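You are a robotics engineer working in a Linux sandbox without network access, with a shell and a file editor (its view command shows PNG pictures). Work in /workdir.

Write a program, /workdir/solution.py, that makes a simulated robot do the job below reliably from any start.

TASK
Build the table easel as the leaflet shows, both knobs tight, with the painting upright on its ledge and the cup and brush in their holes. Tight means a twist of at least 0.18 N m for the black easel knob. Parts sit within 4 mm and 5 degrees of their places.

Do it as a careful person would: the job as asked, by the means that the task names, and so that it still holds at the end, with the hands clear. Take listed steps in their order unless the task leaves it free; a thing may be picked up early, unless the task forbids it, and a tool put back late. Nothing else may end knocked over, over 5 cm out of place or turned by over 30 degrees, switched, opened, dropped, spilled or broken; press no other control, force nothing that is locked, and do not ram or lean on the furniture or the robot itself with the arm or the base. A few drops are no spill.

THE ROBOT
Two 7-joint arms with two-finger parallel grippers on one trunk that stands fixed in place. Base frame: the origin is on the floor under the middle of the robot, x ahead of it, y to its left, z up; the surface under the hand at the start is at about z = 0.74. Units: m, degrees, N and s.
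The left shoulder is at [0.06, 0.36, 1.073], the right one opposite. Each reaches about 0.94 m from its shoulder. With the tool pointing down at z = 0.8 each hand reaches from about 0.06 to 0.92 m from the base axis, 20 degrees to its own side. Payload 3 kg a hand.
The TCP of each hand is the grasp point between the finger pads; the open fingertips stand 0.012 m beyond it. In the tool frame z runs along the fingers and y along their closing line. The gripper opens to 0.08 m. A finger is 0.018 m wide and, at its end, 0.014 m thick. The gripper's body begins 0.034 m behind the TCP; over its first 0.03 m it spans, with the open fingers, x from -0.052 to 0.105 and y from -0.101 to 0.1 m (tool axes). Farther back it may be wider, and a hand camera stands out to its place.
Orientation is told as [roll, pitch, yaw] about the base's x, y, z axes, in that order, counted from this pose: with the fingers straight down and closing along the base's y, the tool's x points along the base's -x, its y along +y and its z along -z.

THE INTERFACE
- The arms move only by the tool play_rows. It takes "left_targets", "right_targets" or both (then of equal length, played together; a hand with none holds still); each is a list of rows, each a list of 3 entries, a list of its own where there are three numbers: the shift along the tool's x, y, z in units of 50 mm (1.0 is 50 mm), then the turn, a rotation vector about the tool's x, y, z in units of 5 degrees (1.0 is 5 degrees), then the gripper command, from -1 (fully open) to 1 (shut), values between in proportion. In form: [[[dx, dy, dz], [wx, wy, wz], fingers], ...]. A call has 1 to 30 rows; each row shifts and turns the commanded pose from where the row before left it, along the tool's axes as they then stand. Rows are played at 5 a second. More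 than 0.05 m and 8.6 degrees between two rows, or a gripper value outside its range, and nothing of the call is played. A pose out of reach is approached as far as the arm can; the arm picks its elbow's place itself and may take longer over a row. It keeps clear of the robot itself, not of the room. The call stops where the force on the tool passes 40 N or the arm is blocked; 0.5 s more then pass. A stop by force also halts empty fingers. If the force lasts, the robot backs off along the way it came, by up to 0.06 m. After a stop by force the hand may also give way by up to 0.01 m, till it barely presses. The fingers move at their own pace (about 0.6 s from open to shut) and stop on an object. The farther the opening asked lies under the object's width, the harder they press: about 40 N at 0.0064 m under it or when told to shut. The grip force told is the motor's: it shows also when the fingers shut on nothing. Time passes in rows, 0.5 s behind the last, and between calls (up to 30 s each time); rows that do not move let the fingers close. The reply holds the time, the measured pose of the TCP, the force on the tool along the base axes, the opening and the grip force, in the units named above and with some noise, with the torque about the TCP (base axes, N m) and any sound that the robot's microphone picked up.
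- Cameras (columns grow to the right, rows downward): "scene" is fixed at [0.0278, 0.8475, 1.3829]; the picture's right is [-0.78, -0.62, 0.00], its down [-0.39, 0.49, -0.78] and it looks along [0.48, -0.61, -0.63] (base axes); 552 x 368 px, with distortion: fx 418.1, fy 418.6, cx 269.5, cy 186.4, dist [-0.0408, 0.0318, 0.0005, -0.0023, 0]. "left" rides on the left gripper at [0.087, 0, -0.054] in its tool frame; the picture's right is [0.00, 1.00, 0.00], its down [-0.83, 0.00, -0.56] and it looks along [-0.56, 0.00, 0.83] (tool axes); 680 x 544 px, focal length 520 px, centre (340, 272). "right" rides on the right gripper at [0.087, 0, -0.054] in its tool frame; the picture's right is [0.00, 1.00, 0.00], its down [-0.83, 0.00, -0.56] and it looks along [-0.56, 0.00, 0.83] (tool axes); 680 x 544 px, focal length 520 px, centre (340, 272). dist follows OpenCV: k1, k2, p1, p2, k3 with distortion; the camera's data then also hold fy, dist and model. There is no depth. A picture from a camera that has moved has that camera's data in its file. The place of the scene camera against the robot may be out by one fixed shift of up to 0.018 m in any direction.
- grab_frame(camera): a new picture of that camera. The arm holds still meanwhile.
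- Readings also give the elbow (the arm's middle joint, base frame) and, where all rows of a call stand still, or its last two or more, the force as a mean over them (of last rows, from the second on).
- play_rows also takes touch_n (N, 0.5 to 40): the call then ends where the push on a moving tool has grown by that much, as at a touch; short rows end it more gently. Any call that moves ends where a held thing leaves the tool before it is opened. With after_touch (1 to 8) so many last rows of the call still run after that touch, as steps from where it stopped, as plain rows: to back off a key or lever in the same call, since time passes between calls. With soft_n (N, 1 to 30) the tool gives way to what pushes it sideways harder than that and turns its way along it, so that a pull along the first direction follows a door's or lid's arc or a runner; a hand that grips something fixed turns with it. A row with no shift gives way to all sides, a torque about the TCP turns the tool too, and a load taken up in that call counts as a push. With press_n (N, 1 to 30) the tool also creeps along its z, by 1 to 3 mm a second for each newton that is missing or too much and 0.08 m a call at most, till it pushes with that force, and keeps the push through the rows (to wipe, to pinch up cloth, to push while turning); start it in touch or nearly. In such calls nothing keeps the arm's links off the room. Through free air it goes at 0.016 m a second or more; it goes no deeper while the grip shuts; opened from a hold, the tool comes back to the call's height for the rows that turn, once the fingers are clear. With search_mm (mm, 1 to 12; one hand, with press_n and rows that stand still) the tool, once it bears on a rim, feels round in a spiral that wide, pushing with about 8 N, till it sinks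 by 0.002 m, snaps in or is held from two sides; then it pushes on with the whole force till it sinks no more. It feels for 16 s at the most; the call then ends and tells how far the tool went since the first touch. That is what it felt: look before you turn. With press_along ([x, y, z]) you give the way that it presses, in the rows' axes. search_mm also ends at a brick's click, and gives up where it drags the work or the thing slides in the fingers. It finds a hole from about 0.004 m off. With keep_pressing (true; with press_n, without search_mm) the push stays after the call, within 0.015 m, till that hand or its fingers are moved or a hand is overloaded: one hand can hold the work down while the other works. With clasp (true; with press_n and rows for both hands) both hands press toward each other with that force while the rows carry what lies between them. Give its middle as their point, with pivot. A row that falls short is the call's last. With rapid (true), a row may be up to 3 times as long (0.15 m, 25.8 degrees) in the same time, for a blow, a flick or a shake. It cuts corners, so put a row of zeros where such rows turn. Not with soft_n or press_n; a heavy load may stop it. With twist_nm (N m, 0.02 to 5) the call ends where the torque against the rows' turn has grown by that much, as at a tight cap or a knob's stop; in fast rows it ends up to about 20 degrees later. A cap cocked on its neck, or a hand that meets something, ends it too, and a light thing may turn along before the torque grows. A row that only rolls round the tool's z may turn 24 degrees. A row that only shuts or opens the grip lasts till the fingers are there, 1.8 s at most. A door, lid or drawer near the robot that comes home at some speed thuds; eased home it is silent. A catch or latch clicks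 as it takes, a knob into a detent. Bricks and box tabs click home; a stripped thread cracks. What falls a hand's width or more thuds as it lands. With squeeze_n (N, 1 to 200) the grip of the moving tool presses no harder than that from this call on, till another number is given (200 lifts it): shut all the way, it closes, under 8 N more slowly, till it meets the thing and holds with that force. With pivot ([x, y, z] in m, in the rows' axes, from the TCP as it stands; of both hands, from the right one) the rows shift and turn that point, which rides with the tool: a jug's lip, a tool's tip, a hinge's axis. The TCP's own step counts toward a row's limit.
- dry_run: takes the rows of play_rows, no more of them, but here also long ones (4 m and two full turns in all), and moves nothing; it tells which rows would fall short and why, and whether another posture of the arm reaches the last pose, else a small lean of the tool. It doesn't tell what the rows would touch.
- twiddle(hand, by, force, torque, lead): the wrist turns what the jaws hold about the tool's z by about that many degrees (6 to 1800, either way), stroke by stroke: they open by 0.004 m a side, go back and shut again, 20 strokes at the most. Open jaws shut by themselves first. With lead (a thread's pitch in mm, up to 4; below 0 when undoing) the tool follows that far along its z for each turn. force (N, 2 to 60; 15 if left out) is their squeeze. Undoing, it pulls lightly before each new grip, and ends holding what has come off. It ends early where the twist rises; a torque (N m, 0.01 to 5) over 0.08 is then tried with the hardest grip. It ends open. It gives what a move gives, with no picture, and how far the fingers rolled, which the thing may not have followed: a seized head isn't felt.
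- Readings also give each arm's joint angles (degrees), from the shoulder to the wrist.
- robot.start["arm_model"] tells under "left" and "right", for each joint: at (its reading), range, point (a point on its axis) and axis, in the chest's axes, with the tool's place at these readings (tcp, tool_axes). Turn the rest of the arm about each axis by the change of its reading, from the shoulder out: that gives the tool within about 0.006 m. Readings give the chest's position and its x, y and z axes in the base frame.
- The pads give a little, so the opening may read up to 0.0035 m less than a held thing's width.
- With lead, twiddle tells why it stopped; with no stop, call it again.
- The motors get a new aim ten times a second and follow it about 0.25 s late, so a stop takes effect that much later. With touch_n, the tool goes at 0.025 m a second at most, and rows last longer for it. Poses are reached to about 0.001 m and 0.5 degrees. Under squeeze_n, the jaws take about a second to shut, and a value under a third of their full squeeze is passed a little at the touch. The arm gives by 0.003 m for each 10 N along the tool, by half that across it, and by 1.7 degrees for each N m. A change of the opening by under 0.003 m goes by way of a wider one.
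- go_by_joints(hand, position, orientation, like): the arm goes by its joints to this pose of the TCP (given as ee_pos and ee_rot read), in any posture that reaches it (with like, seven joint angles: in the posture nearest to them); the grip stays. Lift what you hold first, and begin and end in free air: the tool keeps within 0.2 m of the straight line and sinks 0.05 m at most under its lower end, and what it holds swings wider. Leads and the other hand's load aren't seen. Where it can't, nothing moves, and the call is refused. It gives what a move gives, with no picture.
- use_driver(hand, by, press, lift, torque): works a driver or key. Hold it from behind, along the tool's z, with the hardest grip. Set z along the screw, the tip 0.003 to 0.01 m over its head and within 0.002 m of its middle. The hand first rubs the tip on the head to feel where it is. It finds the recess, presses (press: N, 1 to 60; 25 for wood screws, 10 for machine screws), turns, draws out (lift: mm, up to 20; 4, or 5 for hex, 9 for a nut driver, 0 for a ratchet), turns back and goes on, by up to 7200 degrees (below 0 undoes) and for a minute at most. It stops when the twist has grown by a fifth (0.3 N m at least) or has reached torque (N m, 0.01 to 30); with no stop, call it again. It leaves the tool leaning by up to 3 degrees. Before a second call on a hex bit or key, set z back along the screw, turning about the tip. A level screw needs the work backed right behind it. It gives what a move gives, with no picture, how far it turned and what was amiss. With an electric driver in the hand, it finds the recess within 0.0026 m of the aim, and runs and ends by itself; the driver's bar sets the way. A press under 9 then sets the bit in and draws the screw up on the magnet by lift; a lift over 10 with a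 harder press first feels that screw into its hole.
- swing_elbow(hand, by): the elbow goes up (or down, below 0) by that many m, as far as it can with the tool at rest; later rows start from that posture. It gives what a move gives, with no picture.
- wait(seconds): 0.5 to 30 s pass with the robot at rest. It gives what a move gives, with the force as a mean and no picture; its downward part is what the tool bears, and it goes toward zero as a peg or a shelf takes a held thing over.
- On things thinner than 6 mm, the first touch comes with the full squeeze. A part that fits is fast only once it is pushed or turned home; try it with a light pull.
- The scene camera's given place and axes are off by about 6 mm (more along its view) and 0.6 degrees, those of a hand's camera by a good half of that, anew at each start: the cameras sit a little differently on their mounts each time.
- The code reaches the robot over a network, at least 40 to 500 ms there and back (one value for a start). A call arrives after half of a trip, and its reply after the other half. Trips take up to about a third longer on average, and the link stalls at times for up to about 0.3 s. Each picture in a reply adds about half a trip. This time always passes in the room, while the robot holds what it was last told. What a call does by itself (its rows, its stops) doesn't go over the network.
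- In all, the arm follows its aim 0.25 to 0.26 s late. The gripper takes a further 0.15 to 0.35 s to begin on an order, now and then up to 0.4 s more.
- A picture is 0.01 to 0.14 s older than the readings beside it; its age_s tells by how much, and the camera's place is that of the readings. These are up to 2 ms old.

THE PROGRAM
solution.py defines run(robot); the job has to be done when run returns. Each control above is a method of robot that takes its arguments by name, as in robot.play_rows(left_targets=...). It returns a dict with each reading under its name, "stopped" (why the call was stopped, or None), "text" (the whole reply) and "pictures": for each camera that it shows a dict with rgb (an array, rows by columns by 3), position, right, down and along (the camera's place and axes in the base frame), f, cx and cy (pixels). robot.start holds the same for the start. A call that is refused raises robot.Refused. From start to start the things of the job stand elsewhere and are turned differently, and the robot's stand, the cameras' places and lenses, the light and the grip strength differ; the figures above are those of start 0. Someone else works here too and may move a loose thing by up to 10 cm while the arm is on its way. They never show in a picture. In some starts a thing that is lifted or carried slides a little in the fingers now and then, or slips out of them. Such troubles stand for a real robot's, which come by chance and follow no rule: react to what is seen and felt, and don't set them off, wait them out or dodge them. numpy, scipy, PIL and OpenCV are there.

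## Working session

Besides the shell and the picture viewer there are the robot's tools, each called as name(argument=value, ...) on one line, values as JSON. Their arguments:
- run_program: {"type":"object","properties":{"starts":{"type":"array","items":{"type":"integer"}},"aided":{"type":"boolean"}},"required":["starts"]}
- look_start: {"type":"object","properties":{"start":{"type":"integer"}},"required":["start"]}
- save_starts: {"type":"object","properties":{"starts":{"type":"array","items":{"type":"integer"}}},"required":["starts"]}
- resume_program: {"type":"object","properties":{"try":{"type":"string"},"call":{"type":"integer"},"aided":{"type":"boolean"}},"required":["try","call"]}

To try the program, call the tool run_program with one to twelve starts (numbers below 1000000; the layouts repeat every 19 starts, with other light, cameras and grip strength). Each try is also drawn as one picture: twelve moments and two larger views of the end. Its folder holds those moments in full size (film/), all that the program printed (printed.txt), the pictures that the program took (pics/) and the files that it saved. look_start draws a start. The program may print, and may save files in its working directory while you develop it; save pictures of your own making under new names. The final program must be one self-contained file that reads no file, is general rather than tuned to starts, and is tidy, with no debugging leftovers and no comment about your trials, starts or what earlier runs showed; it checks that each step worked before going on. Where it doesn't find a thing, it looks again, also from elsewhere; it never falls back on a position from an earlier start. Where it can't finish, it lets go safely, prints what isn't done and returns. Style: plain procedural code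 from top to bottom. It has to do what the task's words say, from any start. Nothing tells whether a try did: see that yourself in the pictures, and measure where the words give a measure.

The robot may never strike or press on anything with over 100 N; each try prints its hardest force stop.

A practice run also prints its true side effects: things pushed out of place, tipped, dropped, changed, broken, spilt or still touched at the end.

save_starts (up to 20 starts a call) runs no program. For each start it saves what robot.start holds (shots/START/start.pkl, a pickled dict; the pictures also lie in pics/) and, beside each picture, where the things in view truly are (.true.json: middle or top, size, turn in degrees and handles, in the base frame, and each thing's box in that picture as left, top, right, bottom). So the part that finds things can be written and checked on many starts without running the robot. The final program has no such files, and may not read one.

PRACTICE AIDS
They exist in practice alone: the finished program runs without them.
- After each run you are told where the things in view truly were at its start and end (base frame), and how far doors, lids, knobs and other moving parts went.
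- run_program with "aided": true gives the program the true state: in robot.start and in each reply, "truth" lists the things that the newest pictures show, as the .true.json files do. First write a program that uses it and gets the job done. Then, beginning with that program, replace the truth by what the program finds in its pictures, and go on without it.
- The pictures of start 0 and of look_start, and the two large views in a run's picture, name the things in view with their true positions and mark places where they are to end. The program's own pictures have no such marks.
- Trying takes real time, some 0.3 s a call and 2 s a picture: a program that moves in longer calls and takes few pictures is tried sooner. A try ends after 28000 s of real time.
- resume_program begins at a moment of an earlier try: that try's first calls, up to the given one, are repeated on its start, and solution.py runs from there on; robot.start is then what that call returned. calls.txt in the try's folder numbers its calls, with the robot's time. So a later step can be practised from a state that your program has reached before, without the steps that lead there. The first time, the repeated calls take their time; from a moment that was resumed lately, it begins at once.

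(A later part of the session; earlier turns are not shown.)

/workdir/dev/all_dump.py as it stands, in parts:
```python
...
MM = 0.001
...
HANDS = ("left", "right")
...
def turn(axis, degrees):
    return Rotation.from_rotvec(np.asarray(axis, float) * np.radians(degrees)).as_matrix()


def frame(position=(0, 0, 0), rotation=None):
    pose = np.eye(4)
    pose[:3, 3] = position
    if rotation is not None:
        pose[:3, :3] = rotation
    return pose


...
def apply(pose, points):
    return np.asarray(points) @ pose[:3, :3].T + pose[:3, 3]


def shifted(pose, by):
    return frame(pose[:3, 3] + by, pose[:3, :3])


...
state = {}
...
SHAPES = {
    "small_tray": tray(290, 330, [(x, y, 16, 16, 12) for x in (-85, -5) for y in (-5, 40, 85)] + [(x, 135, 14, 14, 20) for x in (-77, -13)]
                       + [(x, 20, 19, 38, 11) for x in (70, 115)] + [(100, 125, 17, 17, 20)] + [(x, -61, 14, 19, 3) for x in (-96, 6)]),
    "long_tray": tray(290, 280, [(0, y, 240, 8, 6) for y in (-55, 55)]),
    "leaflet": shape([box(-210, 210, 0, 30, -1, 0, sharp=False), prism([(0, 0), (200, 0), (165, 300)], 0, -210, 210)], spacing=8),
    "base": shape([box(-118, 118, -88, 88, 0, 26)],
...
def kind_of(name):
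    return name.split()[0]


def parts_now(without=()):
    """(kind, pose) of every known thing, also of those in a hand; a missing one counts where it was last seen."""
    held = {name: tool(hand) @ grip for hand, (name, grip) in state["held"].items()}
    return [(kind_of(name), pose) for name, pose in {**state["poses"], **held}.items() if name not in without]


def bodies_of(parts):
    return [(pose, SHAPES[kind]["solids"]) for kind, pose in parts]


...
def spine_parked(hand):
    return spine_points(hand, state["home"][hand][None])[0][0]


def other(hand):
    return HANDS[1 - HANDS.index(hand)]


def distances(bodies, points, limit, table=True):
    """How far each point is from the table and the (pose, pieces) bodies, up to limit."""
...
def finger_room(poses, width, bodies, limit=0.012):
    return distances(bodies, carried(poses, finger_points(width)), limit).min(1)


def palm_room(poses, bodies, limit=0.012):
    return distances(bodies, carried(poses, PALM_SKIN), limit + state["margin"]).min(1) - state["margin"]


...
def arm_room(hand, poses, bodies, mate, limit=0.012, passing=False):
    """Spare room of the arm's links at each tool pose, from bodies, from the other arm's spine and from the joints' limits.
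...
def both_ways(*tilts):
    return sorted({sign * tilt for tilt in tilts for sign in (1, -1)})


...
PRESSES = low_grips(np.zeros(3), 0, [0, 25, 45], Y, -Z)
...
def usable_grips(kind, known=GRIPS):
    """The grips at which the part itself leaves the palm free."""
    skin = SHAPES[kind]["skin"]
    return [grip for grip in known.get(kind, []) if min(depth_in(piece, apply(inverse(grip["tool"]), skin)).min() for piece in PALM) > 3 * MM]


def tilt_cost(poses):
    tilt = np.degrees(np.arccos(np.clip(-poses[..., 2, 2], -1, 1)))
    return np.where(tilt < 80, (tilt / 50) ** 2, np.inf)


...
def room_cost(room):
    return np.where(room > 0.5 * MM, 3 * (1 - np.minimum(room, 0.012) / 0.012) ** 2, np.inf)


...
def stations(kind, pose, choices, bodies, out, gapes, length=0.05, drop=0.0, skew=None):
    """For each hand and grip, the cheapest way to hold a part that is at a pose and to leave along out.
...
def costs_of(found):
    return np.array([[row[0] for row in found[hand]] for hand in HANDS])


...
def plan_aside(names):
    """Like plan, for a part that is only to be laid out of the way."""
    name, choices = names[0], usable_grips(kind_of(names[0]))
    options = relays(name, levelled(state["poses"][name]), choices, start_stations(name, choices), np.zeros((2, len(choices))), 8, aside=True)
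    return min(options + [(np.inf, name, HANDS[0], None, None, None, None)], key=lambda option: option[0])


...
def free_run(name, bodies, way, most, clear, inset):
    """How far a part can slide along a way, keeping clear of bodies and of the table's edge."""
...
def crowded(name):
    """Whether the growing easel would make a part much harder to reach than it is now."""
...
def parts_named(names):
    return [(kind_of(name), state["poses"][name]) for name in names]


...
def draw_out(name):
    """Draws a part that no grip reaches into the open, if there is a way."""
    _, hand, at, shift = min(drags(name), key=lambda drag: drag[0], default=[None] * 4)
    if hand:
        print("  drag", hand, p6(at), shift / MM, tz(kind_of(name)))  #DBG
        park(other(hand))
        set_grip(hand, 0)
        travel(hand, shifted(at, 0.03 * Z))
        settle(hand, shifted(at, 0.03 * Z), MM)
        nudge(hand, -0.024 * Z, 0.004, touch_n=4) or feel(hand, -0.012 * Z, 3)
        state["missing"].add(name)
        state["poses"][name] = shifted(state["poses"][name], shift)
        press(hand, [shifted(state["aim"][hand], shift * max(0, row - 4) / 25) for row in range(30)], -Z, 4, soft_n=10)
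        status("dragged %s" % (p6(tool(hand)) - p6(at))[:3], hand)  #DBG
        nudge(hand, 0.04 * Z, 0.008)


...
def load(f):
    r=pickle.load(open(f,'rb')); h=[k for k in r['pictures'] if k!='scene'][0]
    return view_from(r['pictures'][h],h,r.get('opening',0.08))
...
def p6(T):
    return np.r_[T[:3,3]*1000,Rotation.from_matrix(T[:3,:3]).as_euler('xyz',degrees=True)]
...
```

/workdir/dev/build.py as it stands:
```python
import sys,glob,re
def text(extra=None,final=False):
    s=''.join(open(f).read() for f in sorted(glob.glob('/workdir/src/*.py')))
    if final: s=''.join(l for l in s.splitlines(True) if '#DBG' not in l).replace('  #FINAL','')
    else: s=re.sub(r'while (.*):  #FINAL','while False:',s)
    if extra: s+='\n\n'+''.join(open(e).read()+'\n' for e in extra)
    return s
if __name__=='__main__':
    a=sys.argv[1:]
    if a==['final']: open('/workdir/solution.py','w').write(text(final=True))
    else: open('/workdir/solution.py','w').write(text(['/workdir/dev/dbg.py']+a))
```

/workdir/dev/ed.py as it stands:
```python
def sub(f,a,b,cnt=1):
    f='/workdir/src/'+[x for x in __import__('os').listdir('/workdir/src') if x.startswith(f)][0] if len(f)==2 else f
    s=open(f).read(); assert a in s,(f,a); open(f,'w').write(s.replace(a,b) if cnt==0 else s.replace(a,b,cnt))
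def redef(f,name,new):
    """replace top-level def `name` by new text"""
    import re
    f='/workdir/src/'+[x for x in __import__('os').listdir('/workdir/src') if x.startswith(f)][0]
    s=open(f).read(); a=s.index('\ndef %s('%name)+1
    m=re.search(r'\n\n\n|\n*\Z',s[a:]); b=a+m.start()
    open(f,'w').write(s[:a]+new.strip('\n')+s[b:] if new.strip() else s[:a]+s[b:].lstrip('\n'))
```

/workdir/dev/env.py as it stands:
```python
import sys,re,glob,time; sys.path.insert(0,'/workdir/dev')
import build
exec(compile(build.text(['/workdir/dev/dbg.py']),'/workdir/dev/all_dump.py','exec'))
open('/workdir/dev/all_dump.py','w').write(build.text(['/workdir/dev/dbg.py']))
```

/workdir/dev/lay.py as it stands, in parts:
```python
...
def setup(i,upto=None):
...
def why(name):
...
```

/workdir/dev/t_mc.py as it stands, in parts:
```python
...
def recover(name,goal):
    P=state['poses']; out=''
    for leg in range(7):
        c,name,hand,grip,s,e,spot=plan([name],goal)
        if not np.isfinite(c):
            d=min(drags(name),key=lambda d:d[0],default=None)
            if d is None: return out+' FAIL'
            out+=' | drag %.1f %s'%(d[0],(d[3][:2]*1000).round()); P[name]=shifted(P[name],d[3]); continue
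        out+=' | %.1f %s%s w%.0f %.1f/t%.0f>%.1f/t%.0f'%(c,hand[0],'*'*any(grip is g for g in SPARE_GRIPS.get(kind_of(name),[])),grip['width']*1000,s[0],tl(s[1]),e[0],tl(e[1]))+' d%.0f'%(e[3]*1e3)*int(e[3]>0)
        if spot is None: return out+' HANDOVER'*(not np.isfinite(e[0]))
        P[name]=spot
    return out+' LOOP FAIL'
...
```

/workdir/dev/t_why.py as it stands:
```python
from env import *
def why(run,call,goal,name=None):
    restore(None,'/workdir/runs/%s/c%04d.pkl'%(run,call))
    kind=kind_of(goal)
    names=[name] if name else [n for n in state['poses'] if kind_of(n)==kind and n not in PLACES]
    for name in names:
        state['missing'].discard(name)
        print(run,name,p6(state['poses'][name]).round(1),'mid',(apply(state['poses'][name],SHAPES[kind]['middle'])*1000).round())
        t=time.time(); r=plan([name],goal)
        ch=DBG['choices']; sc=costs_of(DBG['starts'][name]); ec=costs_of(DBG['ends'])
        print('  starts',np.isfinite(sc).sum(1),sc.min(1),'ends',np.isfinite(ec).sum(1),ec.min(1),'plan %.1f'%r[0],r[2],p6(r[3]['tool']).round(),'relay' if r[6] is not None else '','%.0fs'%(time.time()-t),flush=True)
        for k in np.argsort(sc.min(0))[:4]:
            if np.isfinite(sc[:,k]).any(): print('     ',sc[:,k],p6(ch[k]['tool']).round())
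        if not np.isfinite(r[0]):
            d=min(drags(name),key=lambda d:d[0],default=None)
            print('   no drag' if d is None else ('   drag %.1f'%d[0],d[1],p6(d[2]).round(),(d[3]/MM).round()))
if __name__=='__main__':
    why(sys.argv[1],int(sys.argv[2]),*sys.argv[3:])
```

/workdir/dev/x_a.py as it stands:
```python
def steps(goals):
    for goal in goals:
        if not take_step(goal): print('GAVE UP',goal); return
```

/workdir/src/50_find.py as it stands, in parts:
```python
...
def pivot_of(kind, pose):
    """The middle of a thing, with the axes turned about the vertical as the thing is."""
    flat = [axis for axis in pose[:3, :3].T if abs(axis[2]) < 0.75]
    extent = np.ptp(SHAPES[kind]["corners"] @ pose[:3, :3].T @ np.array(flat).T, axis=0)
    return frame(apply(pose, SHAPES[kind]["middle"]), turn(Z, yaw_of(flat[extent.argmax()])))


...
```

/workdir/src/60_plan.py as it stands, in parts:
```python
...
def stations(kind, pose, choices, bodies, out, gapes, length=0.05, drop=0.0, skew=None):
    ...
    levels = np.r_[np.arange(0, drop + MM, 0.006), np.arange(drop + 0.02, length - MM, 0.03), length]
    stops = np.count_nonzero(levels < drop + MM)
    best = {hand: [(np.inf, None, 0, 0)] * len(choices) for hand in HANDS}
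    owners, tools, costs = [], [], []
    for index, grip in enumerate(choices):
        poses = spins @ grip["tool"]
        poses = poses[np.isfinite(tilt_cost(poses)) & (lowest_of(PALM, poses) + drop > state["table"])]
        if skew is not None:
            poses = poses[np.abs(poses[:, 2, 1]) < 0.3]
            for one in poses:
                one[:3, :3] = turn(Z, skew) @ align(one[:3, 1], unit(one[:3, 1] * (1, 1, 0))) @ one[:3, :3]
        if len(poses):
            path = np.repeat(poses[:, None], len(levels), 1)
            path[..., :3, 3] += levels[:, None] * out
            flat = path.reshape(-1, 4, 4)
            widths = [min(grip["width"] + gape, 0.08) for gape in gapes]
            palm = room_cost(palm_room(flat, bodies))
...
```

```bash
cd /workdir/dev && export OMP_NUM_THREADS=1 OPENBLAS_NUM_THREADS=1; cp -r ../src ../src_c12; grep -n "def credit" -A6 ../src/50_find.py; cat > e1.py <<'E'
from ed import *
redef('60','drags','''def press_points(name):
    """Tool poses with the shut fingertips on top of a part, and how far off its middle they are."""
    kind, pose = kind_of(name), state["poses"][name]
    skin, pivot = apply(pose, SHAPES[kind]["skin"]), pivot_of(kind, pose)
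    span = max(np.ptp(skin @ pivot[:3, 0]) / 2 - 4 * MM, 0)
    spots = [apply(pivot, share * span * X) for share in both_ways(0, 0.35, 0.7, 1)]
    tops = [(*spot[:2], skin[np.linalg.norm((skin - spot)[:, :2], axis=1) < 0.012, 2].max(initial=spot[2])) for spot in spots]
    tools = np.array([frame(top, turn(Z, spin)) @ grip["tool"] for top in tops for spin in range(0, 360, 30) for grip in PRESSES])
    return tools, np.linalg.norm(tools[:, :2, 3] - pivot[:2, 3], axis=1)


def drags(name, over=()):
    """Ways to draw a part into the open under shut fingertips, also over some low things: the cost, the hand, its pose on the part,
    and the shift. Left out are what must not topple and the open cup, in which the fingers would stick."""
    kind, pose, bodies = kind_of(name), state["poses"][name], bodies_of(parts_now([name]))
    pivot, choices, (tools, off_middle) = pivot_of(kind, pose), usable_grips(kind), press_points(name)
    if np.ptp(apply(pose, SHAPES[kind]["corners"])[:, 2]) > 0.05 and kind == "painting" or kind == "cup" and pose[2, 2] > 0.7:
        return
    hand_cost = lambda poses: room_cost(np.minimum(4 * finger_room(poses, 0, bodies, 0.003), palm_room(poses, bodies)))
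    arm_cost = lambda hand, poses: room_cost(arm_room(hand, poses, bodies, spine_parked(other(hand))))
    own = tilt_cost(tools) + 40 * off_middle + hand_cost(tools) + hand_cost(frame(0.03 * Z) @ tools)
    own = np.array([own + np.maximum(arm_cost(hand, tools), arm_cost(hand, frame(0.09 * Z) @ tools)) for hand in HANDS])
    best = np.argsort(own.min(0))[:30]
    tools, own = tools[best], own[:, best]
    for way in [turn(Z, heading) @ pivot[:3, 0] for heading in range(0, 360, 30)] if np.isfinite(own).any() else []:
        run = free_run(name, bodies_of(parts_now([name, *over])), way, 0.18, 2 * MM, 0.05)
        for shift in [reach * way for reach in {min(run, 0.05), min(run, 0.1), min(run, 0.14), run} if reach > 0.018]:
            middle = pivot[:3, 3] + shift
            later = costs_of(stations(kind, shifted(pose, shift), choices, bodies, Z, [0.024, 0.014], skew=0)).min()
            merit = min(later, 12) - 40 * distances(bodies, (middle + 0.06 * Z)[None], 0.1, False)[0] + 10 * np.linalg.norm(shift)
            merit += 6 * sum(np.linalg.norm(middle - spot) < 0.035 for spot in state["tried"].get(name, []))
            along = np.max([hand_cost(frame(share * shift) @ tools) for share in np.linspace(0, 1, 8)], axis=0)
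            total = own + along + [arm_cost(hand, frame(shift) @ tools) for hand in HANDS]
            side, k = np.unravel_index(total.argmin(), total.shape)
            if np.isfinite(total.min()):
                yield merit + total.min(), HANDS[side], tools[k], shift


def best_drag(name):
    """The best way to draw a part out; if the free ways have led nowhere or there is none, then over the trays' holders."""
    free = list(drags(name)) if len(state["tried"].get(name, [])) < 3 else []
    return min(free or drags(name, ["small_tray", "long_tray"]), key=lambda drag: drag[0], default=[None] * 4)
''')
sub('80','min(drags(name), key=lambda drag: drag[0], default=[None] * 4)','best_drag(name)')
E
python3 e1.py; sed -i 's/d=min(drags(name),key=lambda d:d\[0\],default=None)/state["tried"].setdefault(name,[]).append(apply(state["poses"][name],SHAPES[kind_of(name)]["middle"])); d=best_drag(name); d=None if d[0] is None else d/' t_mc.py t_why.py; cd ..; python3 dev/build.py dev/x_a.py; cd dev; cat lay.py | head -30; python3 t_why.py 049_start1 277 "upright left"; python3 t_mc.py 3 5 9 23 28
```

```text
119:def credit(name, pose):
120-    """A match counts for less where the thing was already sought in vain."""
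121-    middle = apply(pose, SHAPES[kind_of(name)]["middle"])
122-    return 0.85 ** sum(np.linalg.norm(middle - spot) < 0.015 for spot in state["tried"].get(name, []))
123-
124-
125-def flower_share(pose, views):
from env import *
def setup(i,upto=None):
    use_start(i); state['poses'],_,state['top']=pickle.load(open(f'found{i}.pkl','rb'))
    P=state['poses']
    for n,p in P.items():
        k=kind_of(n); low=apply(p,SHAPES[k]['corners'])[:,2].min()
        lv=[0.74] if k in('base','small_tray','long_tray','leaflet') else [0.746] if k in('slat','brace','peg','brush','painting') else [0.752] if k=='upright' else [0.74,0.746,0.752]
        if k in('knob','cup'): p[:3,:3]=np.eye(3); low=p[2,3]
        p[2,3]+=min(lv,key=lambda z:abs(z-(low-0.002)))-low
    for g in PLACES if upto else []:
        if g==upto: break
        k=kind_of(g)
        if k!=kind_of(upto): del P[[n for n in P if kind_of(n)==k and n not in PLACES][0]]
        P[g]=P['base']@PLACES[g]['pose']
    return P
def why(name):
    kind=kind_of(name); bodies=bodies_of(parts_now([name])); pose=state['poses'][name]
    for g in usable_grips(kind):
        T=spins_of(kind,pose)@g['tool']; T=T[np.isfinite(tilt_cost(T))]
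        if not len(T): continue
        f=finger_room(T,g['width']+0.012,bodies); p=palm_room(T,bodies); a={h:arm_room(h,T,bodies,spine_parked(other(h))) for h in HANDS}
        k=np.minimum(np.minimum(f*4,p),np.maximum(*a.values())).argmax()
        print(p6(g['tool']).round(),'f %.1f p %.1f'%(f[k]*1e3,p[k]*1e3),*['%s %.1f (%.0f)'%(h,a[h][k]*1e3,postures(h,T[k][None])[1][0]) for h in HANDS],'max',f.max().round(4),p.max().round(4),max(x.max() for x in a.values()).round(4))
049_start1 upright 2 [ 795.5  162.9  750.6 -113.7   89.7  -16.1] mid [781. 270. 750.]
  starts [0 0] [inf inf] ends [58 25] [0.12 0.  ] plan inf left [  0.   0. 178. 180. -42. 180.]  1s
('   drag 3.3', 'left', array([ 776.,  307.,  775.,  180.,  -25., -150.]), array([-23., -55.,   0.]))
3 15 brace rig [ 612 -179  759] [ 0.2 -0.6 -0.8]  | drag 16.9 [-13.  15.] | drag 16.8 [-3. 20.] | drag 10.6 [ 17. -99.] | drag 10.0 [-49.  -8.] | drag 9.8 [-49.  -8.] | drag 9.6 [ -45. -122.] | drag 8.9 [-37.  14.] LOOP FAIL 0+10s
5 12 peg right [486  99 773] [-1.  -0.3 -0. ]  | drag -0.6 [-46. -20.] | 5.0 l w14 0.1/t15>0.5/t0 | 1.9 l w14 0.2/t20>1.4/t30 0+6s
9 8 slat high [530  57 763] [-0.   0.8  0.7]  | drag 9.5 [-50.  -6.] | drag 9.4 [-32.  14.] | drag 9.5 [  6. -50.] | drag 9.6 [ 30. -40.] | drag 9.4 [-36. -27.] | drag 9.4 [  6. -50.] | drag 9.4 [ 30. -40.] LOOP FAIL 0+20s
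23 0 slat midd [603 103 749] [0.  0.9 0.3]  | drag 20.3 [-25.   2.] | drag 13.0 [-50.   4.] | drag 10.9 [-50.   4.] | drag 10.2 [-32. -15.] | drag 13.7 [ 82. -57.] | drag 11.4 [ -4. -50.] | drag 10.0 [-45. -21.] LOOP FAIL 0+22s
28 12 brush pla [468 185 770] [ 1.  -0.2 -0. ]  FAIL 0+4s
```

```bash
cd /workdir/dev && export OMP_NUM_THREADS=1 OPENBLAS_NUM_THREADS=1; cat > e1.py <<'E'
from ed import *
sub('60','''    if np.ptp(apply(pose, SHAPES[kind]["corners"])[:, 2]) > 0.05 and kind == "painting" or kind == "cup" and pose[2, 2] > 0.7:''','''    if pose[2, 2] > {"painting": -1, "slat": 0.97, "cup": 0.7}.get(kind, 2):''')
sub('60','''way, 0.18, 2 * MM, 0.05)''','''way, 0.06 if over else 0.18, 2 * MM, 0.05)''')
E
python3 e1.py; sed -i 's/P\[name\]=shifted(P\[name\],d\[3\]); continue/P[name]=shifted(P[name],d[3]); P[name]=settle_part(name,apply(P[name],FINE[kind_of(name)].mean(0))[:2],P[name][:3,:3],np.random.default_rng(0)); continue/' t_mc.py; cd ..; python3 dev/build.py dev/x_a.py; cd dev; (python3 t_plan.py $(seq 0 9) > /tmp/p1.txt 2>&1 &  python3 t_plan.py $(seq 10 18) > /tmp/p2.txt 2>&1; wait); cat /tmp/p1.txt /tmp/p2.txt | cut -c1-200
```

```text
start 0 [592. 234. -89.]
  push left [-8.52 23.5  -0.  ] 0.0 8 s
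  40 s
start 1 [560. 177.   1.]
  rail plac  FAIL ends {'left': (0.0), 'right': (0.0)}[{'left': inf, 'right': inf}]
  32 s
start 2 [453. 136.  -5.]
  push right [29.87 -2.82  0.  ] 0.0 5 s
  upright r  | 8.2 l 2@[  8   0 178] w24 pick 0.6/t30 put 0.4/t30 | 4.2 r 2@[  8   0 178] w24 pick 1.8/t48 put 1.9/t42
  upright l  | 8.3 l 1@[  8   0 105] w24 pick 2.2/t0 put 0.9/t0 | 2.1 r 1@[  8   0 178] w24 pick 0.6/t40 put 1.0/t50
  brace lef  | 7.0 l 1@[ 0 14 24] w10 pick 0.6/t20 put 0.2/t20 | 3.7 l 1@[ 0 26 17] w10 pick 1.2/t55 put 2.5/t55
  37 s
start 3 [547. 238. -84.]
  aside knob 1 right 2.5 [411.29 123.33] -> [340. 190. 740.]
  aside knob 2 right 2.5 [390.95 213.75] -> [340. 150. 740.]
  push left [-63.24  15.01   0.  ] 0.0 29 s
  aside rail left 3.4 [450.75 437.13] -> [ 400.   -170.    751.04]
  upright r  | 7.0 l 2@[  8   0 105] w24 pick 0.8/t1 put 1.0/t0 | 2.2 l 2@[  8   0 178] w24 pick 0.6/t40 put 1.1/t50
  72 s
start 4 [581. 142. -92.]
  brace rig  | 6.8 r 1@[ 0 20 19] w10 pick 0.0/t10 put 0.4/t10 | 3.9 l 1@[ 0 33 17] w10 pick 2.0/t34 put 1.6/t34
  32 s
start 5 [534. 144.  25.]
  upright r  | 7.1 l 2@[  8   0 105] w24 pick 0.7/t0 put 0.3/t0 | 2.7 r 2@[  8   0 178] w24 pick 1.3/t55 put 1.0/t35
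  35 s
start 6 [496. 130. -87.]
  upright r  | 8.1 l 1@[  8   0 105] w24 pick 2.1/t0 put 0.1/t0 | 3.0 l 1@[  8   0 178] w24 pick 1.0/t40 put 1.5/t50
  brace rig  | 8.2 r 1@[ 0 14 24] w10 pick 0.0/t10 put 0.0/t10 | 5.6 r 1@[ 0 26 17] w10 pick 1.6/t34 put 4.0/t34
  31 s
start 7 [656. 131. -84.]
  push left [-63.21  15.13   0.  ] 0.0 20 s
  rail plac  | 1.3 r l@[62  0 16] w28 pick 0.4/t30 put 0.4/t30
  knob righ  | 11.2 l 1@[ 4  0 17] w27 pick 6.5/t45 put 1.3/t45 | 0.0 l 1@[ 0  0 15] w27 pick 0.0/t0 put 0.0/t0
  56 s
start 8 [489. 207.   5.]
  push right [29.88  2.71  0.  ] 0.0 5 s
  aside knob 1 left 2.8 [676.25 185.35] -> [440.   -10.   746.28]
  upright r  | 6.7 l 1@[  8   0 105] w24 pick 0.5/t2 put 0.5/t0 | 2.7 r 1@[  8   0 178] w24 pick 1.5/t48 put 0.7/t42
  37 s
start 9 [593. 148. -94.]
  push left [-36.79  15.71   0.  ] 0.0 4 s
  44 s
start 10 [389.  31. -85.]
  upright r  | 8.8 l 1@[  8   0 105] w24 pick 1.5/t0 put 0.5/t0 | 2.5 r 1@[  8   0 178] w24 pick 1.0/t40 put 1.0/t50
  peg right  | 6.7 r 1@[ 10   0 -14] w14 pick 2.2/t10 put 0.1/t10 | 1.7 l 1@[ 10   0 -19] w14 pick 0.6/t28 put 0.6/t40
  34 s
start 11 [491.  95. -90.]
  upright r  | 7.3 l 1@[  8   0 105] w24 pick 1.7/t0 put 0.3/t0 | 2.2 r 1@[  8   0 178] w24 pick 0.7/t40 put 1.0/t50
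  31 s
start 12 [538. 190. -97.]
  push right [-31.51  15.24  -0.  ] 0.0 7 s
  40 s
start 13 [638. 198. 173.]
  push left [-40.39  19.84  -0.  ] 0.2 17 s
  47 s
start 14 [631. 162.   2.]
  31 s
start 15 [ 642.  141. -104.]
  push left [-64.83   4.66  -0.  ] 0.0 22 s
  brace rig  | 6.8 r 1@[ 0 26 17] w10 pick 0.1/t0 put 0.0/t0 | 4.3 l 1@[ 0 40 16] w10 pick 1.2/t25 put 2.5/t25
  rail plac  | 2.4 r l@[62  0 16] w28 pick 1.3/t30 put 0.5/t30
  61 s
start 16 [536. 179.   2.]
  upright r  | 7.1 l 1@[  8   0 178] w24 pick 0.7/t29 put 0.4/t30 | 3.0 r 1@[  8   0 178] w24 pick 0.7/t40 put 1.9/t50
  upright l  | 6.9 l 2@[  8   0 105] w24 pick 1.1/t1 put 0.7/t0 | 2.1 l 2@[  8   0 178] w24 pick 0.6/t40 put 1.0/t50
  brace lef  | 7.2 r 1@[ 0 14 24] w10 pick 0.7/t0 put 0.0/t0 | 4.0 l 1@[ 0 26 17] w10 pick 1.9/t55 put 2.1/t55
  32 s
start 17 [531. 146. -18.]
  upright r  | 6.7 l 2@[  8   0 178] w24 pick 0.5/t30 put 0.4/t30 | 2.9 r 2@[  8   0 178] w24 pick 0.7/t30 put 1.6/t60
  upright l  | 6.7 l 1@[  8   0 105] w24 pick 0.8/t1 put 0.7/t0 | 2.0 r 1@[  4   0 178] w24 pick 0.8/t40 put 1.0/t50
  33 s
start 18 [631. 247. 162.]
  push left [-44.06  23.63   0.  ] 0.0 5 s
  peg right  | 5.0 r 1@[ 10   0 -19] w14 pick 3.6/t28 put 0.9/t40
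  39 s
```

```bash
cd /workdir/dev && export OMP_NUM_THREADS=1 OPENBLAS_NUM_THREADS=1; cat > t1.py <<'E'
from lay import *
P=setup(1,'rail placed')
for n,p in P.items(): print(n,p6(p).round())
why('rail')
print(crowded('rail'))
P=setup(1)
print(crowded('rail'), plan_aside(['rail'])[0])
E
python3 t1.py; cat ../runs/049_start1/survey.txt | head -7; grep -n "rail" ../runs/04[0-8]_start{1,20,39,58}/dev.txt 2>/dev/null | head -20
```

```text
base [560. 177. 740.  -0.  -0.   1.]
small_tray [ 636. -111.  740.    0.    0.  -90.]
long_tray [617. 494. 740.  -0.  -0.  88.]
leaflet [857. 204. 742.  -0.  -0. -81.]
rail [635. 340. 746.  25.  -0.  -2.]
painting [771. -66. 746.   0.  -0. -90.]
brush [ 761. -210.  746.   -0.   -0.    0.]
cup [ 501. -170.  746.    0.    0.    0.]
knob 1 [775. 126. 740.   0.   0.   0.]
knob 2 [ 583. -244.  746.    0.    0.    0.]
upright left [475. 198. 746.  -0.  -0.   1.]
upright right [ 645.  200.  746.    0.    0. -179.]
brace left [474. 211. 766.  -0.  -0.   1.]
brace right [644. 213. 766.  -0.  -0.   1.]
peg left [465. 198. 802. -10.  90. -10.]
peg right [ 655.  200.  802. -170.  -90.  170.]
ledge placed [560. 199. 809.  -0.  -0.   1.]
slat low [560. 199. 822.  -0.  -0.   1.]
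slat middle [560. 199. 861.  -0.  -0.   1.]
slat high [560. 199. 900.  -0.  -0.   1.]
[-20.   0.  15. 180.  15. 180.] f -7.4 p -16.5 left -12.7 (22) right -53.3 (-90) max -0.0073 -0.0165 -0.0127
[-20.   0.  15. 180. -15.   0.] f -7.4 p -17.0 left -12.7 (22) right -53.3 (-90) max -0.0073 -0.0165 -0.0127
[-20.   0.  15. 180.   0. 180.] f -5.7 p -16.7 left -19.7 (35) right -55.1 (-90) max -0.0056 -0.0157 -0.0197
[-20.   0.  15. 180.   0.   0.] f -5.7 p -15.8 left -19.7 (35) right -55.1 (-90) max -0.0056 -0.0158 -0.0197
[-20.   0.  15. 180. -15. 180.] f -7.3 p -16.9 left -14.7 (22) right -56.2 (-90) max -0.0073 -0.0164 -0.0147
[-20.   0.  15. 180.  15.   0.] f -7.3 p -16.4 left -14.7 (22) right -56.2 (-90) max -0.0073 -0.0164 -0.0147
[  0.   0.  15. 180.  15. 180.] f -7.4 p -16.5 left -13.7 (22) right -61.2 (-90) max -0.0073 -0.0165 -0.0137
[  0.   0.  15. 180. -15.   0.] f -7.4 p -16.9 left -13.7 (22) right -61.2 (-90) max -0.0073 -0.0165 -0.0137
[  0.   0.  15. 180.   0. 180.] f -5.6 p -15.7 left -27.9 (36) right -55.8 (-90) max -0.0056 -0.0157 -0.0279
[  0.   0.  15. 180.   0.   0.] f -5.6 p -15.7 left -27.9 (36) right -55.8 (-90) max -0.0056 -0.0157 -0.0279
[  0.   0.  15. 180. -15. 180.] f -7.4 p -16.9 left -13.7 (22) right -61.2 (-90) max -0.0073 -0.0165 -0.0137
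[  0.   0.  15. 180.  15.   0.] f -7.4 p -16.5 left -13.7 (22) right -61.2 (-90) max -0.0073 -0.0165 -0.0137
[ 20.   0.  15. 180.  15. 180.] f -7.3 p -16.4 left -14.7 (22) right -56.2 (-90) max -0.0073 -0.0164 -0.0147
[ 20.   0.  15. 180. -15.   0.] f -7.3 p -16.9 left -14.7 (22) right -56.2 (-90) max -0.0073 -0.0164 -0.0147
[ 20.   0.  15. 180.   0. 180.] f -5.7 p -15.8 left -19.7 (35) right -55.1 (-90) max -0.0056 -0.0158 -0.0197
[ 20.   0.  15. 180.   0.   0.] f -5.7 p -16.7 left -19.7 (35) right -55.1 (-90) max -0.0056 -0.0157 -0.0197
[ 20.   0.  15. 180. -15. 180.] f -7.4 p -17.0 left -12.7 (22) right -53.3 (-90) max -0.0073 -0.0165 -0.0127
[ 20.   0.  15. 180.  15.   0.] f -7.4 p -16.5 left -12.7 (22) right -53.3 (-90) max -0.0073 -0.0165 -0.0127
[  0.   0.  18. 180.   0. 180.] f -2.9 p -16.7 left -28.6 (36) right -53.4 (-90) max -0.0029 -0.0167 -0.0286
[  0.   0.  18. 180.   0.   0.] f -2.9 p -16.7 left -28.6 (36) right -53.4 (-90) max -0.0029 -0.0167 -0.0286
[ 15.   0.  16. 180. -15. 180.] f -6.9 p -17.0 left -13.2 (22) right -56.5 (-90) max -0.0069 -0.017 -0.0132
[ 15.   0.  16. 180.  15.   0.] f -6.9 p -16.7 left -13.2 (22) right -56.5 (-90) max -0.0069 -0.0167 -0.0132
[ 15.   0.  16. 180. -30. 180.] f -7.8 p -16.8 left -8.1 (-12) right -56.9 (-90) max -0.0077 -0.0163 -0.0081
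[ 15.   0.  16. 180.  30.   0.] f -7.8 p -16.9 left -8.1 (-12) right -56.9 (-90) max -0.0077 -0.0168 -0.0081
[ 15.   0.  16. 180.  45.   0.] f -7.8 p -22.6 left -22.6 (-41) right -61.1 (-90) max -0.0077 -0.0221 -0.0226
[ 40.   0.  16. 180. -15. 180.] f -7.0 p -17.0 left -11.9 (23) right -55.2 (-7) max -0.0068 -0.015 -0.0119
[ 40.   0.  16. 180.  15.   0.] f -7.0 p -16.6 left -11.9 (23) right -55.1 (-7) max -0.0068 -0.0153 -0.0119
[ 40.   0.  16. 180. -30. 180.] f -7.9 p -16.8 left -9.8 (-16) right -58.7 (8) max -0.0077 -0.0113 -0.0098
[ 40.   0.  16. 180.  30.   0.] f -7.9 p -16.9 left -9.8 (-16) right -58.7 (8) max -0.0077 -0.0113 -0.0098
[ 40.   0.  16. 180.  45.   0.] f -7.7 p -22.0 left -24.8 (6) right -47.0 (-90) max -0.0077 -0.022 -0.0234
[ 62.   0.  16. 180. -15. 180.] f -7.0 p -16.9 left -10.9 (20) right -61.4 (13) max -0.0068 -0.0022 -0.0109
[ 62.   0.  16. 180.  15.   0.] f -7.0 p -16.6 left -10.9 (20) right -61.4 (13) max -0.0068 -0.0022 -0.0109
[ 62.   0.  16. 180. -30. 180.] f -7.6 p -9.6 left -24.1 (31) right -47.0 (-90) max -0.0076 -0.0096 -0.0111
[ 62.   0.  16. 180.  30.   0.] f -7.6 p -9.6 left -24.0 (31) right -47.0 (-90) max -0.0076 -0.0096 -0.0111
[ 62.   0.  16. 180. -45. 180.] f -7.9 p -18.7 left -23.9 (-44) right -50.1 (15) max -0.0076 -0.0182 -0.0239
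[ 62.   0.  16. 180.  45.   0.] f -7.9 p -22.7 left -23.9 (-44) right -50.1 (-4) max -0.0076 -0.022 -0.0239
[-15.   0.  16. 180.  15. 180.] f -6.9 p -16.7 left -13.2 (22) right -56.5 (-90) max -0.0069 -0.0167 -0.0132
[-15.   0.  16. 180. -15.   0.] f -6.9 p -17.0 left -13.2 (22) right -56.5 (-90) max -0.0069 -0.017 -0.0132
[-15.   0.  16. 180.  30. 180.] f -7.8 p -16.9 left -8.1 (-12) right -56.9 (-90) max -0.0077 -0.0168 -0.0081
[-15.   0.  16. 180. -30.   0.] f -7.8 p -16.8 left -8.1 (-12) right -56.9 (-90) max -0.0077 -0.0163 -0.0081
[-15.   0.  16. 180.  45. 180.] f -7.8 p -22.6 left -22.6 (-41) right -61.1 (-90) max -0.0077 -0.0221 -0.0226
[-40.   0.  16. 180.  15. 180.] f -7.0 p -16.6 left -11.9 (23) right -55.1 (-7) max -0.0068 -0.0153 -0.0119
[-40.   0.  16. 180. -15.   0.] f -7.0 p -17.0 left -11.9 (23) right -55.2 (-7) max -0.0068 -0.015 -0.0119
[-40.   0.  16. 180.  30. 180.] f -7.9 p -16.9 left -9.8 (-16) right -58.7 (8) max -0.0077 -0.0113 -0.0098
[-40.   0.  16. 180. -30.   0.] f -7.9 p -16.8 left -9.8 (-16) right -58.7 (8) max -0.0077 -0.0113 -0.0098
[-40.   0.  16. 180.  45. 180.] f -7.7 p -22.0 left -24.8 (6) right -47.0 (-90) max -0.0077 -0.022 -0.0234
[-62.   0.  16. 180.  15. 180.] f -7.0 p -16.6 left -10.9 (20) right -61.4 (13) max -0.0068 -0.0022 -0.0109
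[-62.   0.  16. 180. -15.   0.] f -7.0 p -16.9 left -10.9 (20) right -61.4 (13) max -0.0068 -0.0022 -0.0109
[-62.   0.  16. 180.  30. 180.] f -7.6 p -9.6 left -24.0 (31) right -47.0 (-90) max -0.0076 -0.0096 -0.0111
[-62.   0.  16. 180. -30.   0.] f -7.6 p -9.6 left -24.1 (31) right -47.0 (-90) max -0.0076 -0.0096 -0.0111
[-62.   0.  16. 180.  45. 180.] f -7.9 p -22.7 left -23.9 (-44) right -50.1 (-4) max -0.0076 -0.022 -0.0239
[-62.   0.  16. 180. -45.   0.] f -7.9 p -18.7 left -23.9 (-44) right -50.1 (15) max -0.0076 -0.0182 -0.0239
[-30.  10.   6.  90.   0.   0.] f -12.8 p -65.9 left -18.6 (-33) right -47.0 (-90) max -0.0128 -0.0659 -0.0186
[ -30.   10.    6.  -90.    0. -180.] f -12.8 p -65.9 left 12.0 (42) right -47.0 (-90) max -0.0128 -0.0659 0.012
[-30.  13.   6.  90.   0.  30.] f -12.8 p -70.9 left -30.8 (-58) right -47.0 (-90) max -0.0128 -0.0709 -0.0308
[ -30.   13.    6.  -90.    0. -150.] f -12.8 p -70.9 left -0.2 (4) right -47.0 (-90) max -0.0128 -0.0709 -0.0002
[ -30.   13.    6.  -90.    0. -135.] f -12.8 p -75.0 left -10.4 (-17) right -47.0 (-90) max -0.0128 -0.075 -0.0104
[30. 10.  6. 90.  0.  0.] f -12.7 p -65.7 left -14.9 (-26) right -47.0 (-90) max -0.0127 -0.0657 -0.0149
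[  30.   10.    6.  -90.    0. -180.] f -12.7 p -65.7 left 12.0 (44) right -47.0 (-90) max -0.0127 -0.0657 0.012
[ 30.  13.   6.  90.   0. -30.] f -12.7 p -70.6 left -7.1 (-10) right -47.0 (-90) max -0.0127 -0.0706 -0.0071
[ 30.  13.   6. -90.   0. 150.] f -12.7 p -70.6 left 9.1 (22) right -47.0 (-90) max -0.0127 -0.0706 0.0091
[ 30.  13.   6.  90.   0. -45.] f -12.7 p -74.7 left -47.0 (-90) right -53.6 (-90) max -0.0127 -0.0747 -0.047
False
False inf
base [559.85 177.42 740.    -0.    -0.01   0.64]
small_tray [ 635.61 -110.57  740.51    0.08    0.05  -89.94]
long_tray [616.68 494.02 740.33  -0.02  -0.02  87.88]
leaflet [856.86 197.06 745.8   -0.79   0.02 -80.62]
ledge [615.79 463.67 752.53  -0.48   0.23 177.88]
rail [634.79 339.77 745.97  25.32  -0.12  -2.15]
upright 1 [516.1  609.76 761.88 -87.92 -87.62 -94.21]
../runs/041_start1/dev.txt:100:Not done: upright left, brace left, brace right, peg left, peg right, ledge placed, slat low, slat middle, slat high, rail placed, knob left, knob right, painting placed, brush placed, cup placed
../runs/045_start39/dev.txt:382:    look_at rail 0.83 [-0.11  0.16 -0.3   0.71 -0.35 -0.06]
../runs/045_start39/dev.txt:383:  plan 4.9 rail left [-20.   0.  15. 180.   0.   0.] relay drop 0
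../runs/045_start39/dev.txt:386:    pick rail width 28.9 [ 0.15 -0.13 -0.4   0.1   0.    0.08] dz 0.2 2.0
../runs/045_start39/dev.txt:387:    put_down rail [ 0.19  0.07 -4.95  0.1   0.1  -0.02]
../runs/045_start39/dev.txt:388:== call 967 relay rail placed t=1531 cpu=158 real=1259 rss=267
../runs/045_start39/dev.txt:392:    look_at rail 0.89 [-0.51 -2.45 -0.84 -0.16  0.54  0.19]
../runs/045_start39/dev.txt:393:  plan 0.1 rail left [ 20.   0.  15. 180.   0. 180.]  drop 0
../runs/045_start39/dev.txt:395:    pick rail width 27.1 [-0.59  0.26 -0.09 -0.14  0.24  0.19] dz 0.0 0.0
../runs/045_start39/dev.txt:396:    ERR rail placed [-0.  -0.2  0.4] [ 0.1  0.5 -0.5] [-0.   0.5 -0.5]
../runs/045_start39/dev.txt:408:    load rail 0.93 [ 0.89 -0.56 -0.2   1.68  0.21 -0.11] 233 192 175 54
../runs/045_start39/dev.txt:409:    ERR rail placed [-0.2 -1.1  0.6] [-0.2 -0.1 -0.5] [-0.2 -0.5 -0.5]
../runs/045_start39/dev.txt:417:    TRUE rail placed [ 0.38 -0.   -0.  ] yaw -180.0 tilt 0 base err [ 1.42  0.95 -0.24]
../runs/045_start39/dev.txt:419:== call 1031 done rail placed t=1611 cpu=163 real=1323 rss=267
../runs/046_start58/dev.txt:381:    look_at rail 0.47 [ 0.71  4.55  0.8   5.72 -0.4   0.02]
../runs/046_start58/dev.txt:382:rail placed: the rail is not where it was
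../runs/046_start58/dev.txt:384:    find rail 0.82 [551.64 294.36 740.34  -1.     0.05 178.61] [([0.552, 0.294, 0.746], -1.0, 0)] [138, 139, 140]
../runs/046_start58/dev.txt:387:    look_at rail 0.99 [-0.94  0.48 -0.88  1.88 -0.91 -0.08]
../runs/046_start58/dev.txt:388:rail placed: no grip suits the rail
../runs/046_start58/dev.txt:392:    look_at rail 0.99 [ 0.17  0.32  0.41 -0.61 -0.06  0.05]
```

```bash
cd /workdir/dev && export OMP_NUM_THREADS=1 OPENBLAS_NUM_THREADS=1; cat > t1.py <<'E'
from lay import *
P=setup(1,'rail placed')
g=usable_grips('rail')[2]; T=(P['rail']@g['tool'])[None]
for n in P:
    if n!='rail':
        b=bodies_of(parts_named([n])); f,p=finger_room(T,0.04,b)[0],palm_room(T,b)[0]
        if min(f,p)<0.003: print(n,f,p)
print(apply(P['leaflet'],SHAPES['leaflet']['corners']).round(3))
E
python3 t1.py; grep -n leaflet ../src/20_kit.py; cat ../runs/045_start39/survey.txt | head -7; python3 - <<'E'
import json
for t in json.load(open('/workdir/shots/1/pics/000_scene.true.json')) if False else []: print(t)
E
ls ../shots/1/pics
```

```text
base -0.00567799341305375 -0.016727045172490212
small_tray -0.00567799341305375 0.002798940284852839
long_tray -0.00567799341305375 0.002798940284852839
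leaflet -0.00567799341305375 0.002798940284852839
painting -0.00567799341305375 0.002798940284852839
brush -0.00567799341305375 0.002798940284852839
cup -0.00567799341305375 0.002798940284852839
knob 1 -0.00567799341305375 0.002798940284852839
knob 2 -0.00567799341305375 0.002798940284852839
upright left -0.00567799341305375 0.002798940284852839
upright right -0.00567799341305375 -0.0043969904843995655
brace left -0.00567799341305375 0.002798940284852839
brace right -0.00567799341305375 -0.004511624528324202
peg left -0.00567799341305375 0.002798940284852839
peg right -0.00567799341305375 -0.0021180451007127635
ledge placed -0.00567799341305375 -0.008991365306954947
slat low -0.00567799341305375 0.002798940284852839
slat middle -0.00567799341305375 0.002798940284852839
slat high -0.00567799341305375 -0.006287778910736557
[[ 0.82  0.41  0.74]
 [ 0.89 -0.    0.74]
 [ 0.92  0.    0.74]
 [ 0.85  0.42  0.74]
 [ 0.82  0.41  0.74]
 [ 0.89 -0.    0.74]
 [ 0.92  0.    0.74]
 [ 0.85  0.42  0.74]
 [ 0.82  0.41  0.74]
 [ 1.02  0.44  0.74]
 [ 0.99  0.44  1.04]
 [ 0.89 -0.    0.74]
 [ 1.09  0.03  0.74]
 [ 1.05  0.03  1.04]]
17:    "leaflet": shape([box(-210, 210, 0, 30, -1, 0, sharp=False), prism([(0, 0), (200, 0), (165, 300)], 0, -210, 210)], spacing=8),
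58:# The leaflet's steps, in their order.
base [559.69 177.69 740.     0.     0.     0.67]
small_tray [ 635.59 -110.33  740.58   -0.07   -0.08  -89.92]
long_tray [616.4  494.74 740.23  -0.05  -0.08  87.93]
leaflet [856.81 198.   745.14  -0.73   0.07 -80.65]
ledge [615.41 464.29 752.25  -0.39   0.13 177.93]
rail [634.61 340.12 745.94 -25.26  -0.06 177.93]
upright 1 [515.72 610.44 761.57 -89.26 -88.12 -92.8 ]
000_left.json
000_left.png
000_left.true.json
000_right.json
000_right.png
000_right.true.json
000_scene.json
000_scene.png
000_scene.true.json
```

```bash
cd /workdir/dev && export OMP_NUM_THREADS=1 OPENBLAS_NUM_THREADS=1; grep -n "== call" ../runs/045_start39/dev.txt | sed -n 10,16p; c=$(grep "done slat high" ../runs/045_start39/dev.txt | awk '{print $3}'); python3 t_why.py 045_start39 $c "rail placed";  cat > t1.py <<'E'
from lay import *
P=setup(1,'rail placed')
name='rail'; kind='rail'; choices=usable_grips(kind); bodies=bodies_of(parts_now([name]))
print(P['rail'].round(3), apply(P['rail'],SHAPES['rail']['corners'])[:,2].min())
for dz in (0,1,2,3):
  for skew, gapes in ((0, [0.024, 0.014, 0.007]), (None, [0.007]), (20, [0.024, 0.014]), (-20, [0.024, 0.014])):
    print(dz,skew,costs_of(stations(kind, shifted(P['rail'],dz*MM*Z), choices, bodies, Z, gapes, skew=skew)).min(1))
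print(best_drag('rail'))
E
python3 t1.py; grep -A3 '"rail\|top rail' ../shots/1/pics/000_scene.true.json | head -20
```

```text
137:== call 383 relay brace right t=644 cpu=69 real=579 rss=239
165:== call 439 done brace right t=740 cpu=74 real=647 rss=239
195:== call 503 done peg left t=836 cpu=82 real=714 rss=242
224:== call 555 done peg right t=916 cpu=88 real=769 rss=267
232:== call 574 trouble t=944 cpu=89 real=785 rss=267
241:== call 611 trouble t=999 cpu=99 real=823 rss=267
271:== call 695 done ledge placed t=1122 cpu=114 real=934 rss=267
045_start39 rail [634.6 340.1 745.9 -25.3  -0.1 177.9] mid [635. 338. 751.]
  starts [0 0] [inf inf] ends [52 52] [0. 0.] plan inf left [-20.   0.  15. 180.  15. 180.]  0s
('   drag 10.0', 'left', array([ 635.,  338.,  772., -180.,    0.,  120.]), array([50., -2.,  0.]))
[[ 1.    0.03 -0.02  0.64]
 [-0.04  0.9  -0.43  0.34]
 [ 0.    0.43  0.9   0.75]
 [ 0.    0.    0.    1.  ]] 0.74
0 0 [inf inf]
0 None [inf inf]
0 20 [inf inf]
0 -20 [inf inf]
1 0 [inf inf]
1 None [inf inf]
1 20 [inf inf]
1 -20 [inf inf]
2 0 [inf inf]
2 None [inf inf]
2 20 [inf inf]
2 -20 [inf inf]
3 0 [inf inf]
3 None [inf inf]
3 20 [inf inf]
3 -20 [inf inf]
(np.float64(10.020604839880875), 'left', array([[-0.5 ,  0.87,  0.  ,  0.63],
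       [ 0.87,  0.5 ,  0.  ,  0.34],
       [ 0.  ,  0.  , -1.  ,  0.77],
       [ 0.  ,  0.  ,  0.  ,  1.  ]]), array([ 0.05, -0.  ,  0.  ]))
{"time_s": 0.0, "things": [{"name": "easel base", "centre": [0.559, 0.178, 0.753], "size": [0.236, 0.176, 0.026], "yaw": 1.0, "tilt": 0, "foot_top_z": [0.74, 0.766], "box": [242, 186, 347, 259]}, {"name": "easel upright", "centre": [0.624, 0.606, 0.762], "size": [0.02, 0.024, 0.217], "yaw": 10.0, "tilt": 90, "foot_top_z": [0.752, 0.772], "box": [119, 243, 162, 301]}, {"name": "easel brace", "centre": [0.655, -0.18, 0.77], "size": [0.01, 0.045, 0.047], "yaw": -90.0, "tilt": 0, "foot_top_z": [0.747, 0.794], "box": [355, 156, 368, 167]}, {"name": "red ledge peg", "centre": [0.574, -0.024, 0.753], "size": [0.014, 0.014, 0.042], "yaw": 0.0, "tilt": 90, "foot_top_z": [0.745, 0.761], "box": [337, 191, 349, 197]}, {"name": "easel upright", "centre": [0.622, 0.554, 0.762], "size": [0.02, 0.024, 0.217], "yaw": 10.0, "tilt": 90, "foot_top_z": [0.752, 0.772], "box": [138, 235, 182, 292]}, {"name": "easel brace", "centre": [0.655, -0.225, 0.77], "size": [0.01, 0.045, 0.047], "yaw": -90.0, "tilt": 0, "foot_top_z": [0.747, 0.794], "box": [365, 152, 377, 163]}, {"name": "red ledge peg", "centre": [0.574, -0.106, 0.753], "size": [0.014, 0.014, 0.042], "yaw": -180.0, "tilt": 90, "foot_top_z": [0.745, 0.761], "box": [357, 181, 369, 187]}, {"name": "easel ledge", "centre": [0.615, 0.477, 0.769], "size": [0.224, 0.067, 0.034], "yaw": 178.0, "tilt": 0, "foot_top_z": [0.752, 0.786], "box": [156, 215, 221, 284]}, {"name": "easel slat", "centre": [0.63, -0.065, 0.765], "size": [0.16, 0.006, 0.039], "yaw": -90.0, "tilt": 0, "foot_top_z": [0.746, 0.785], "box": [320, 164, 360, 191]}, {"name": "easel slat", "centre": [0.675, -0.065, 0.765], "size": [0.16, 0.006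, 0.039], "yaw": -90.0, "tilt": 0, "foot_top_z": [0.746, 0.785], "box": [310, 158, 350, 185]}, {"name": "easel slat", "centre": [0.72, -0.065, 0.765], "size": [0.16, 0.006, 0.039], "yaw": -90.0, "tilt": 0, "foot_top_z": [0.746, 0.785], "box": [301, 153, 340, 178]}, {"name": "easel top rail", "centre": [0.634, 0.337, 0.751], "size": [0.208, 0.028, 0.012], "yaw": -2.0, "tilt": 25, "foot_top_z": [0.74, 0.763], "box": [206, 208, 256, 251]}, {"name": "flower painting", "centre": [0.77, -0.065, 0.821], "size": [0.105, 0.004, 0.15], "yaw": -90.0, "tilt": 0, "foot_top_z": [0.746, 0.896], "box": [297, 123, 325, 169]}, {"name": "teal dipper", "centre": [0.5, -0.169, 0.763], "size": [0.04, 0.04, 0.034], "yaw": 71.0, "tilt": 0, "foot_top_z": [0.746, 0.78], "box": [387, 178, 402, 194]}, {"name": "purple brush", "centre": [0.76, -0.21, 0.823], "size": [0.01, 0.01, 0.154], "yaw": -90.0, "tilt": 0, "foot_top_z": [0.746, 0.9], "box": [344, 111, 350, 148]}, {"name": "black easel knob", "centre": [0.581, -0.242, 0.753], "size": [0.028, 0.027, 0.014], "yaw": 22.0, "tilt": 3, "foot_top_z": [0.745, 0.762], "box": [386, 165, 395, 173]}]}
```

```bash
cd /workdir; grep -n "poses\[:, 2, 1\]" src_c*/60_plan.py | cut -c1-160; cd dev; export OMP_NUM_THREADS=1 OPENBLAS_NUM_THREADS=1; cat > e1.py <<'E'
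from ed import *
sub('60','np.abs(poses[:, 2, 1]) < 0.3]','np.abs(poses[:, 2, 1]) < 0.5]')
E
python3 e1.py; cd ..; python3 dev/build.py dev/x_a.py; cd dev;  c=$(grep "done slat high" ../runs/045_start39/dev.txt | awk '{print $3}'); python3 t_why.py 045_start39 $c "rail placed"; python3 t1.py | sed -n 5,9p; sed -n 380,388p ../runs/045_start39/dev.txt; grep -n "rail" ../runs/04[6-8]_start{58,20}/dev.txt | head -20
```

```text
src_c10/60_plan.py:105:            poses = poses[np.abs(poses[:, 2, 1]) < 0.3]
src_c11/60_plan.py:105:            poses = poses[np.abs(poses[:, 2, 1]) < 0.3]
src_c12/60_plan.py:120:            poses = poses[np.abs(poses[:, 2, 1]) < 0.3]
045_start39 rail [634.6 340.1 745.9 -25.3  -0.1 177.9] mid [635. 338. 751.]
  starts [4 0] [3.41  inf] ends [52 52] [0. 0.] plan 3.4 left [ 20.   0.  15. 180.   0. 180.]  0s
      [3.41  inf] [ 20.   0.  15. 180.   0. 180.]
      [3.41  inf] [-20.   0.  15. 180.   0.   0.]
      [3.42  inf] [ 20.   0.  15. 180.   0.   0.]
      [3.42  inf] [-20.   0.  15. 180.   0. 180.]
0 0 [2.05  inf]
0 None [inf inf]
0 20 [2.47  inf]
0 -20 [2.55  inf]
1 0 [1.43  inf]
    RESYNC left 0.005113742790899407 0.3408973655843203
    view 152 49 doubt 0.22
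    look_at rail 0.83 [-0.11  0.16 -0.3   0.71 -0.35 -0.06]
  plan 4.9 rail left [-20.   0.  15. 180.   0.   0.] relay drop 0
    RESYNC left 0.006788067048435469 0.2475408578416523
    last look 1.00 [-2.08  0.63  0.32]
    pick rail width 28.9 [ 0.15 -0.13 -0.4   0.1   0.    0.08] dz 0.2 2.0
    put_down rail [ 0.19  0.07 -4.95  0.1   0.1  -0.02]
== call 967 relay rail placed t=1531 cpu=158 real=1259 rss=267
../runs/046_start58/dev.txt:381:    look_at rail 0.47 [ 0.71  4.55  0.8   5.72 -0.4   0.02]
../runs/046_start58/dev.txt:382:rail placed: the rail is not where it was
../runs/046_start58/dev.txt:384:    find rail 0.82 [551.64 294.36 740.34  -1.     0.05 178.61] [([0.552, 0.294, 0.746], -1.0, 0)] [138, 139, 140]
../runs/046_start58/dev.txt:387:    look_at rail 0.99 [-0.94  0.48 -0.88  1.88 -0.91 -0.08]
../runs/046_start58/dev.txt:388:rail placed: no grip suits the rail
../runs/046_start58/dev.txt:392:    look_at rail 0.99 [ 0.17  0.32  0.41 -0.61 -0.06  0.05]
../runs/046_start58/dev.txt:393:rail placed: no grip suits the rail
../runs/046_start58/dev.txt:400:    look_at rail 0.98 [ 0.29 -0.18 -0.16  0.04  0.03  0.01]
../runs/046_start58/dev.txt:401:rail placed: no grip suits the rail
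../runs/046_start58/dev.txt:408:    look_at rail 0.99 [-0.32  0.14  0.21  0.    0.    0.01]
../runs/046_start58/dev.txt:409:rail placed: no grip suits the rail
../runs/046_start58/dev.txt:411:Not done: rail placed, knob left, peg left, peg right, knob right, painting placed, brush placed, cup placedgrep: ../runs/04[6-8]_start20/dev.txt: No such file or directory
```

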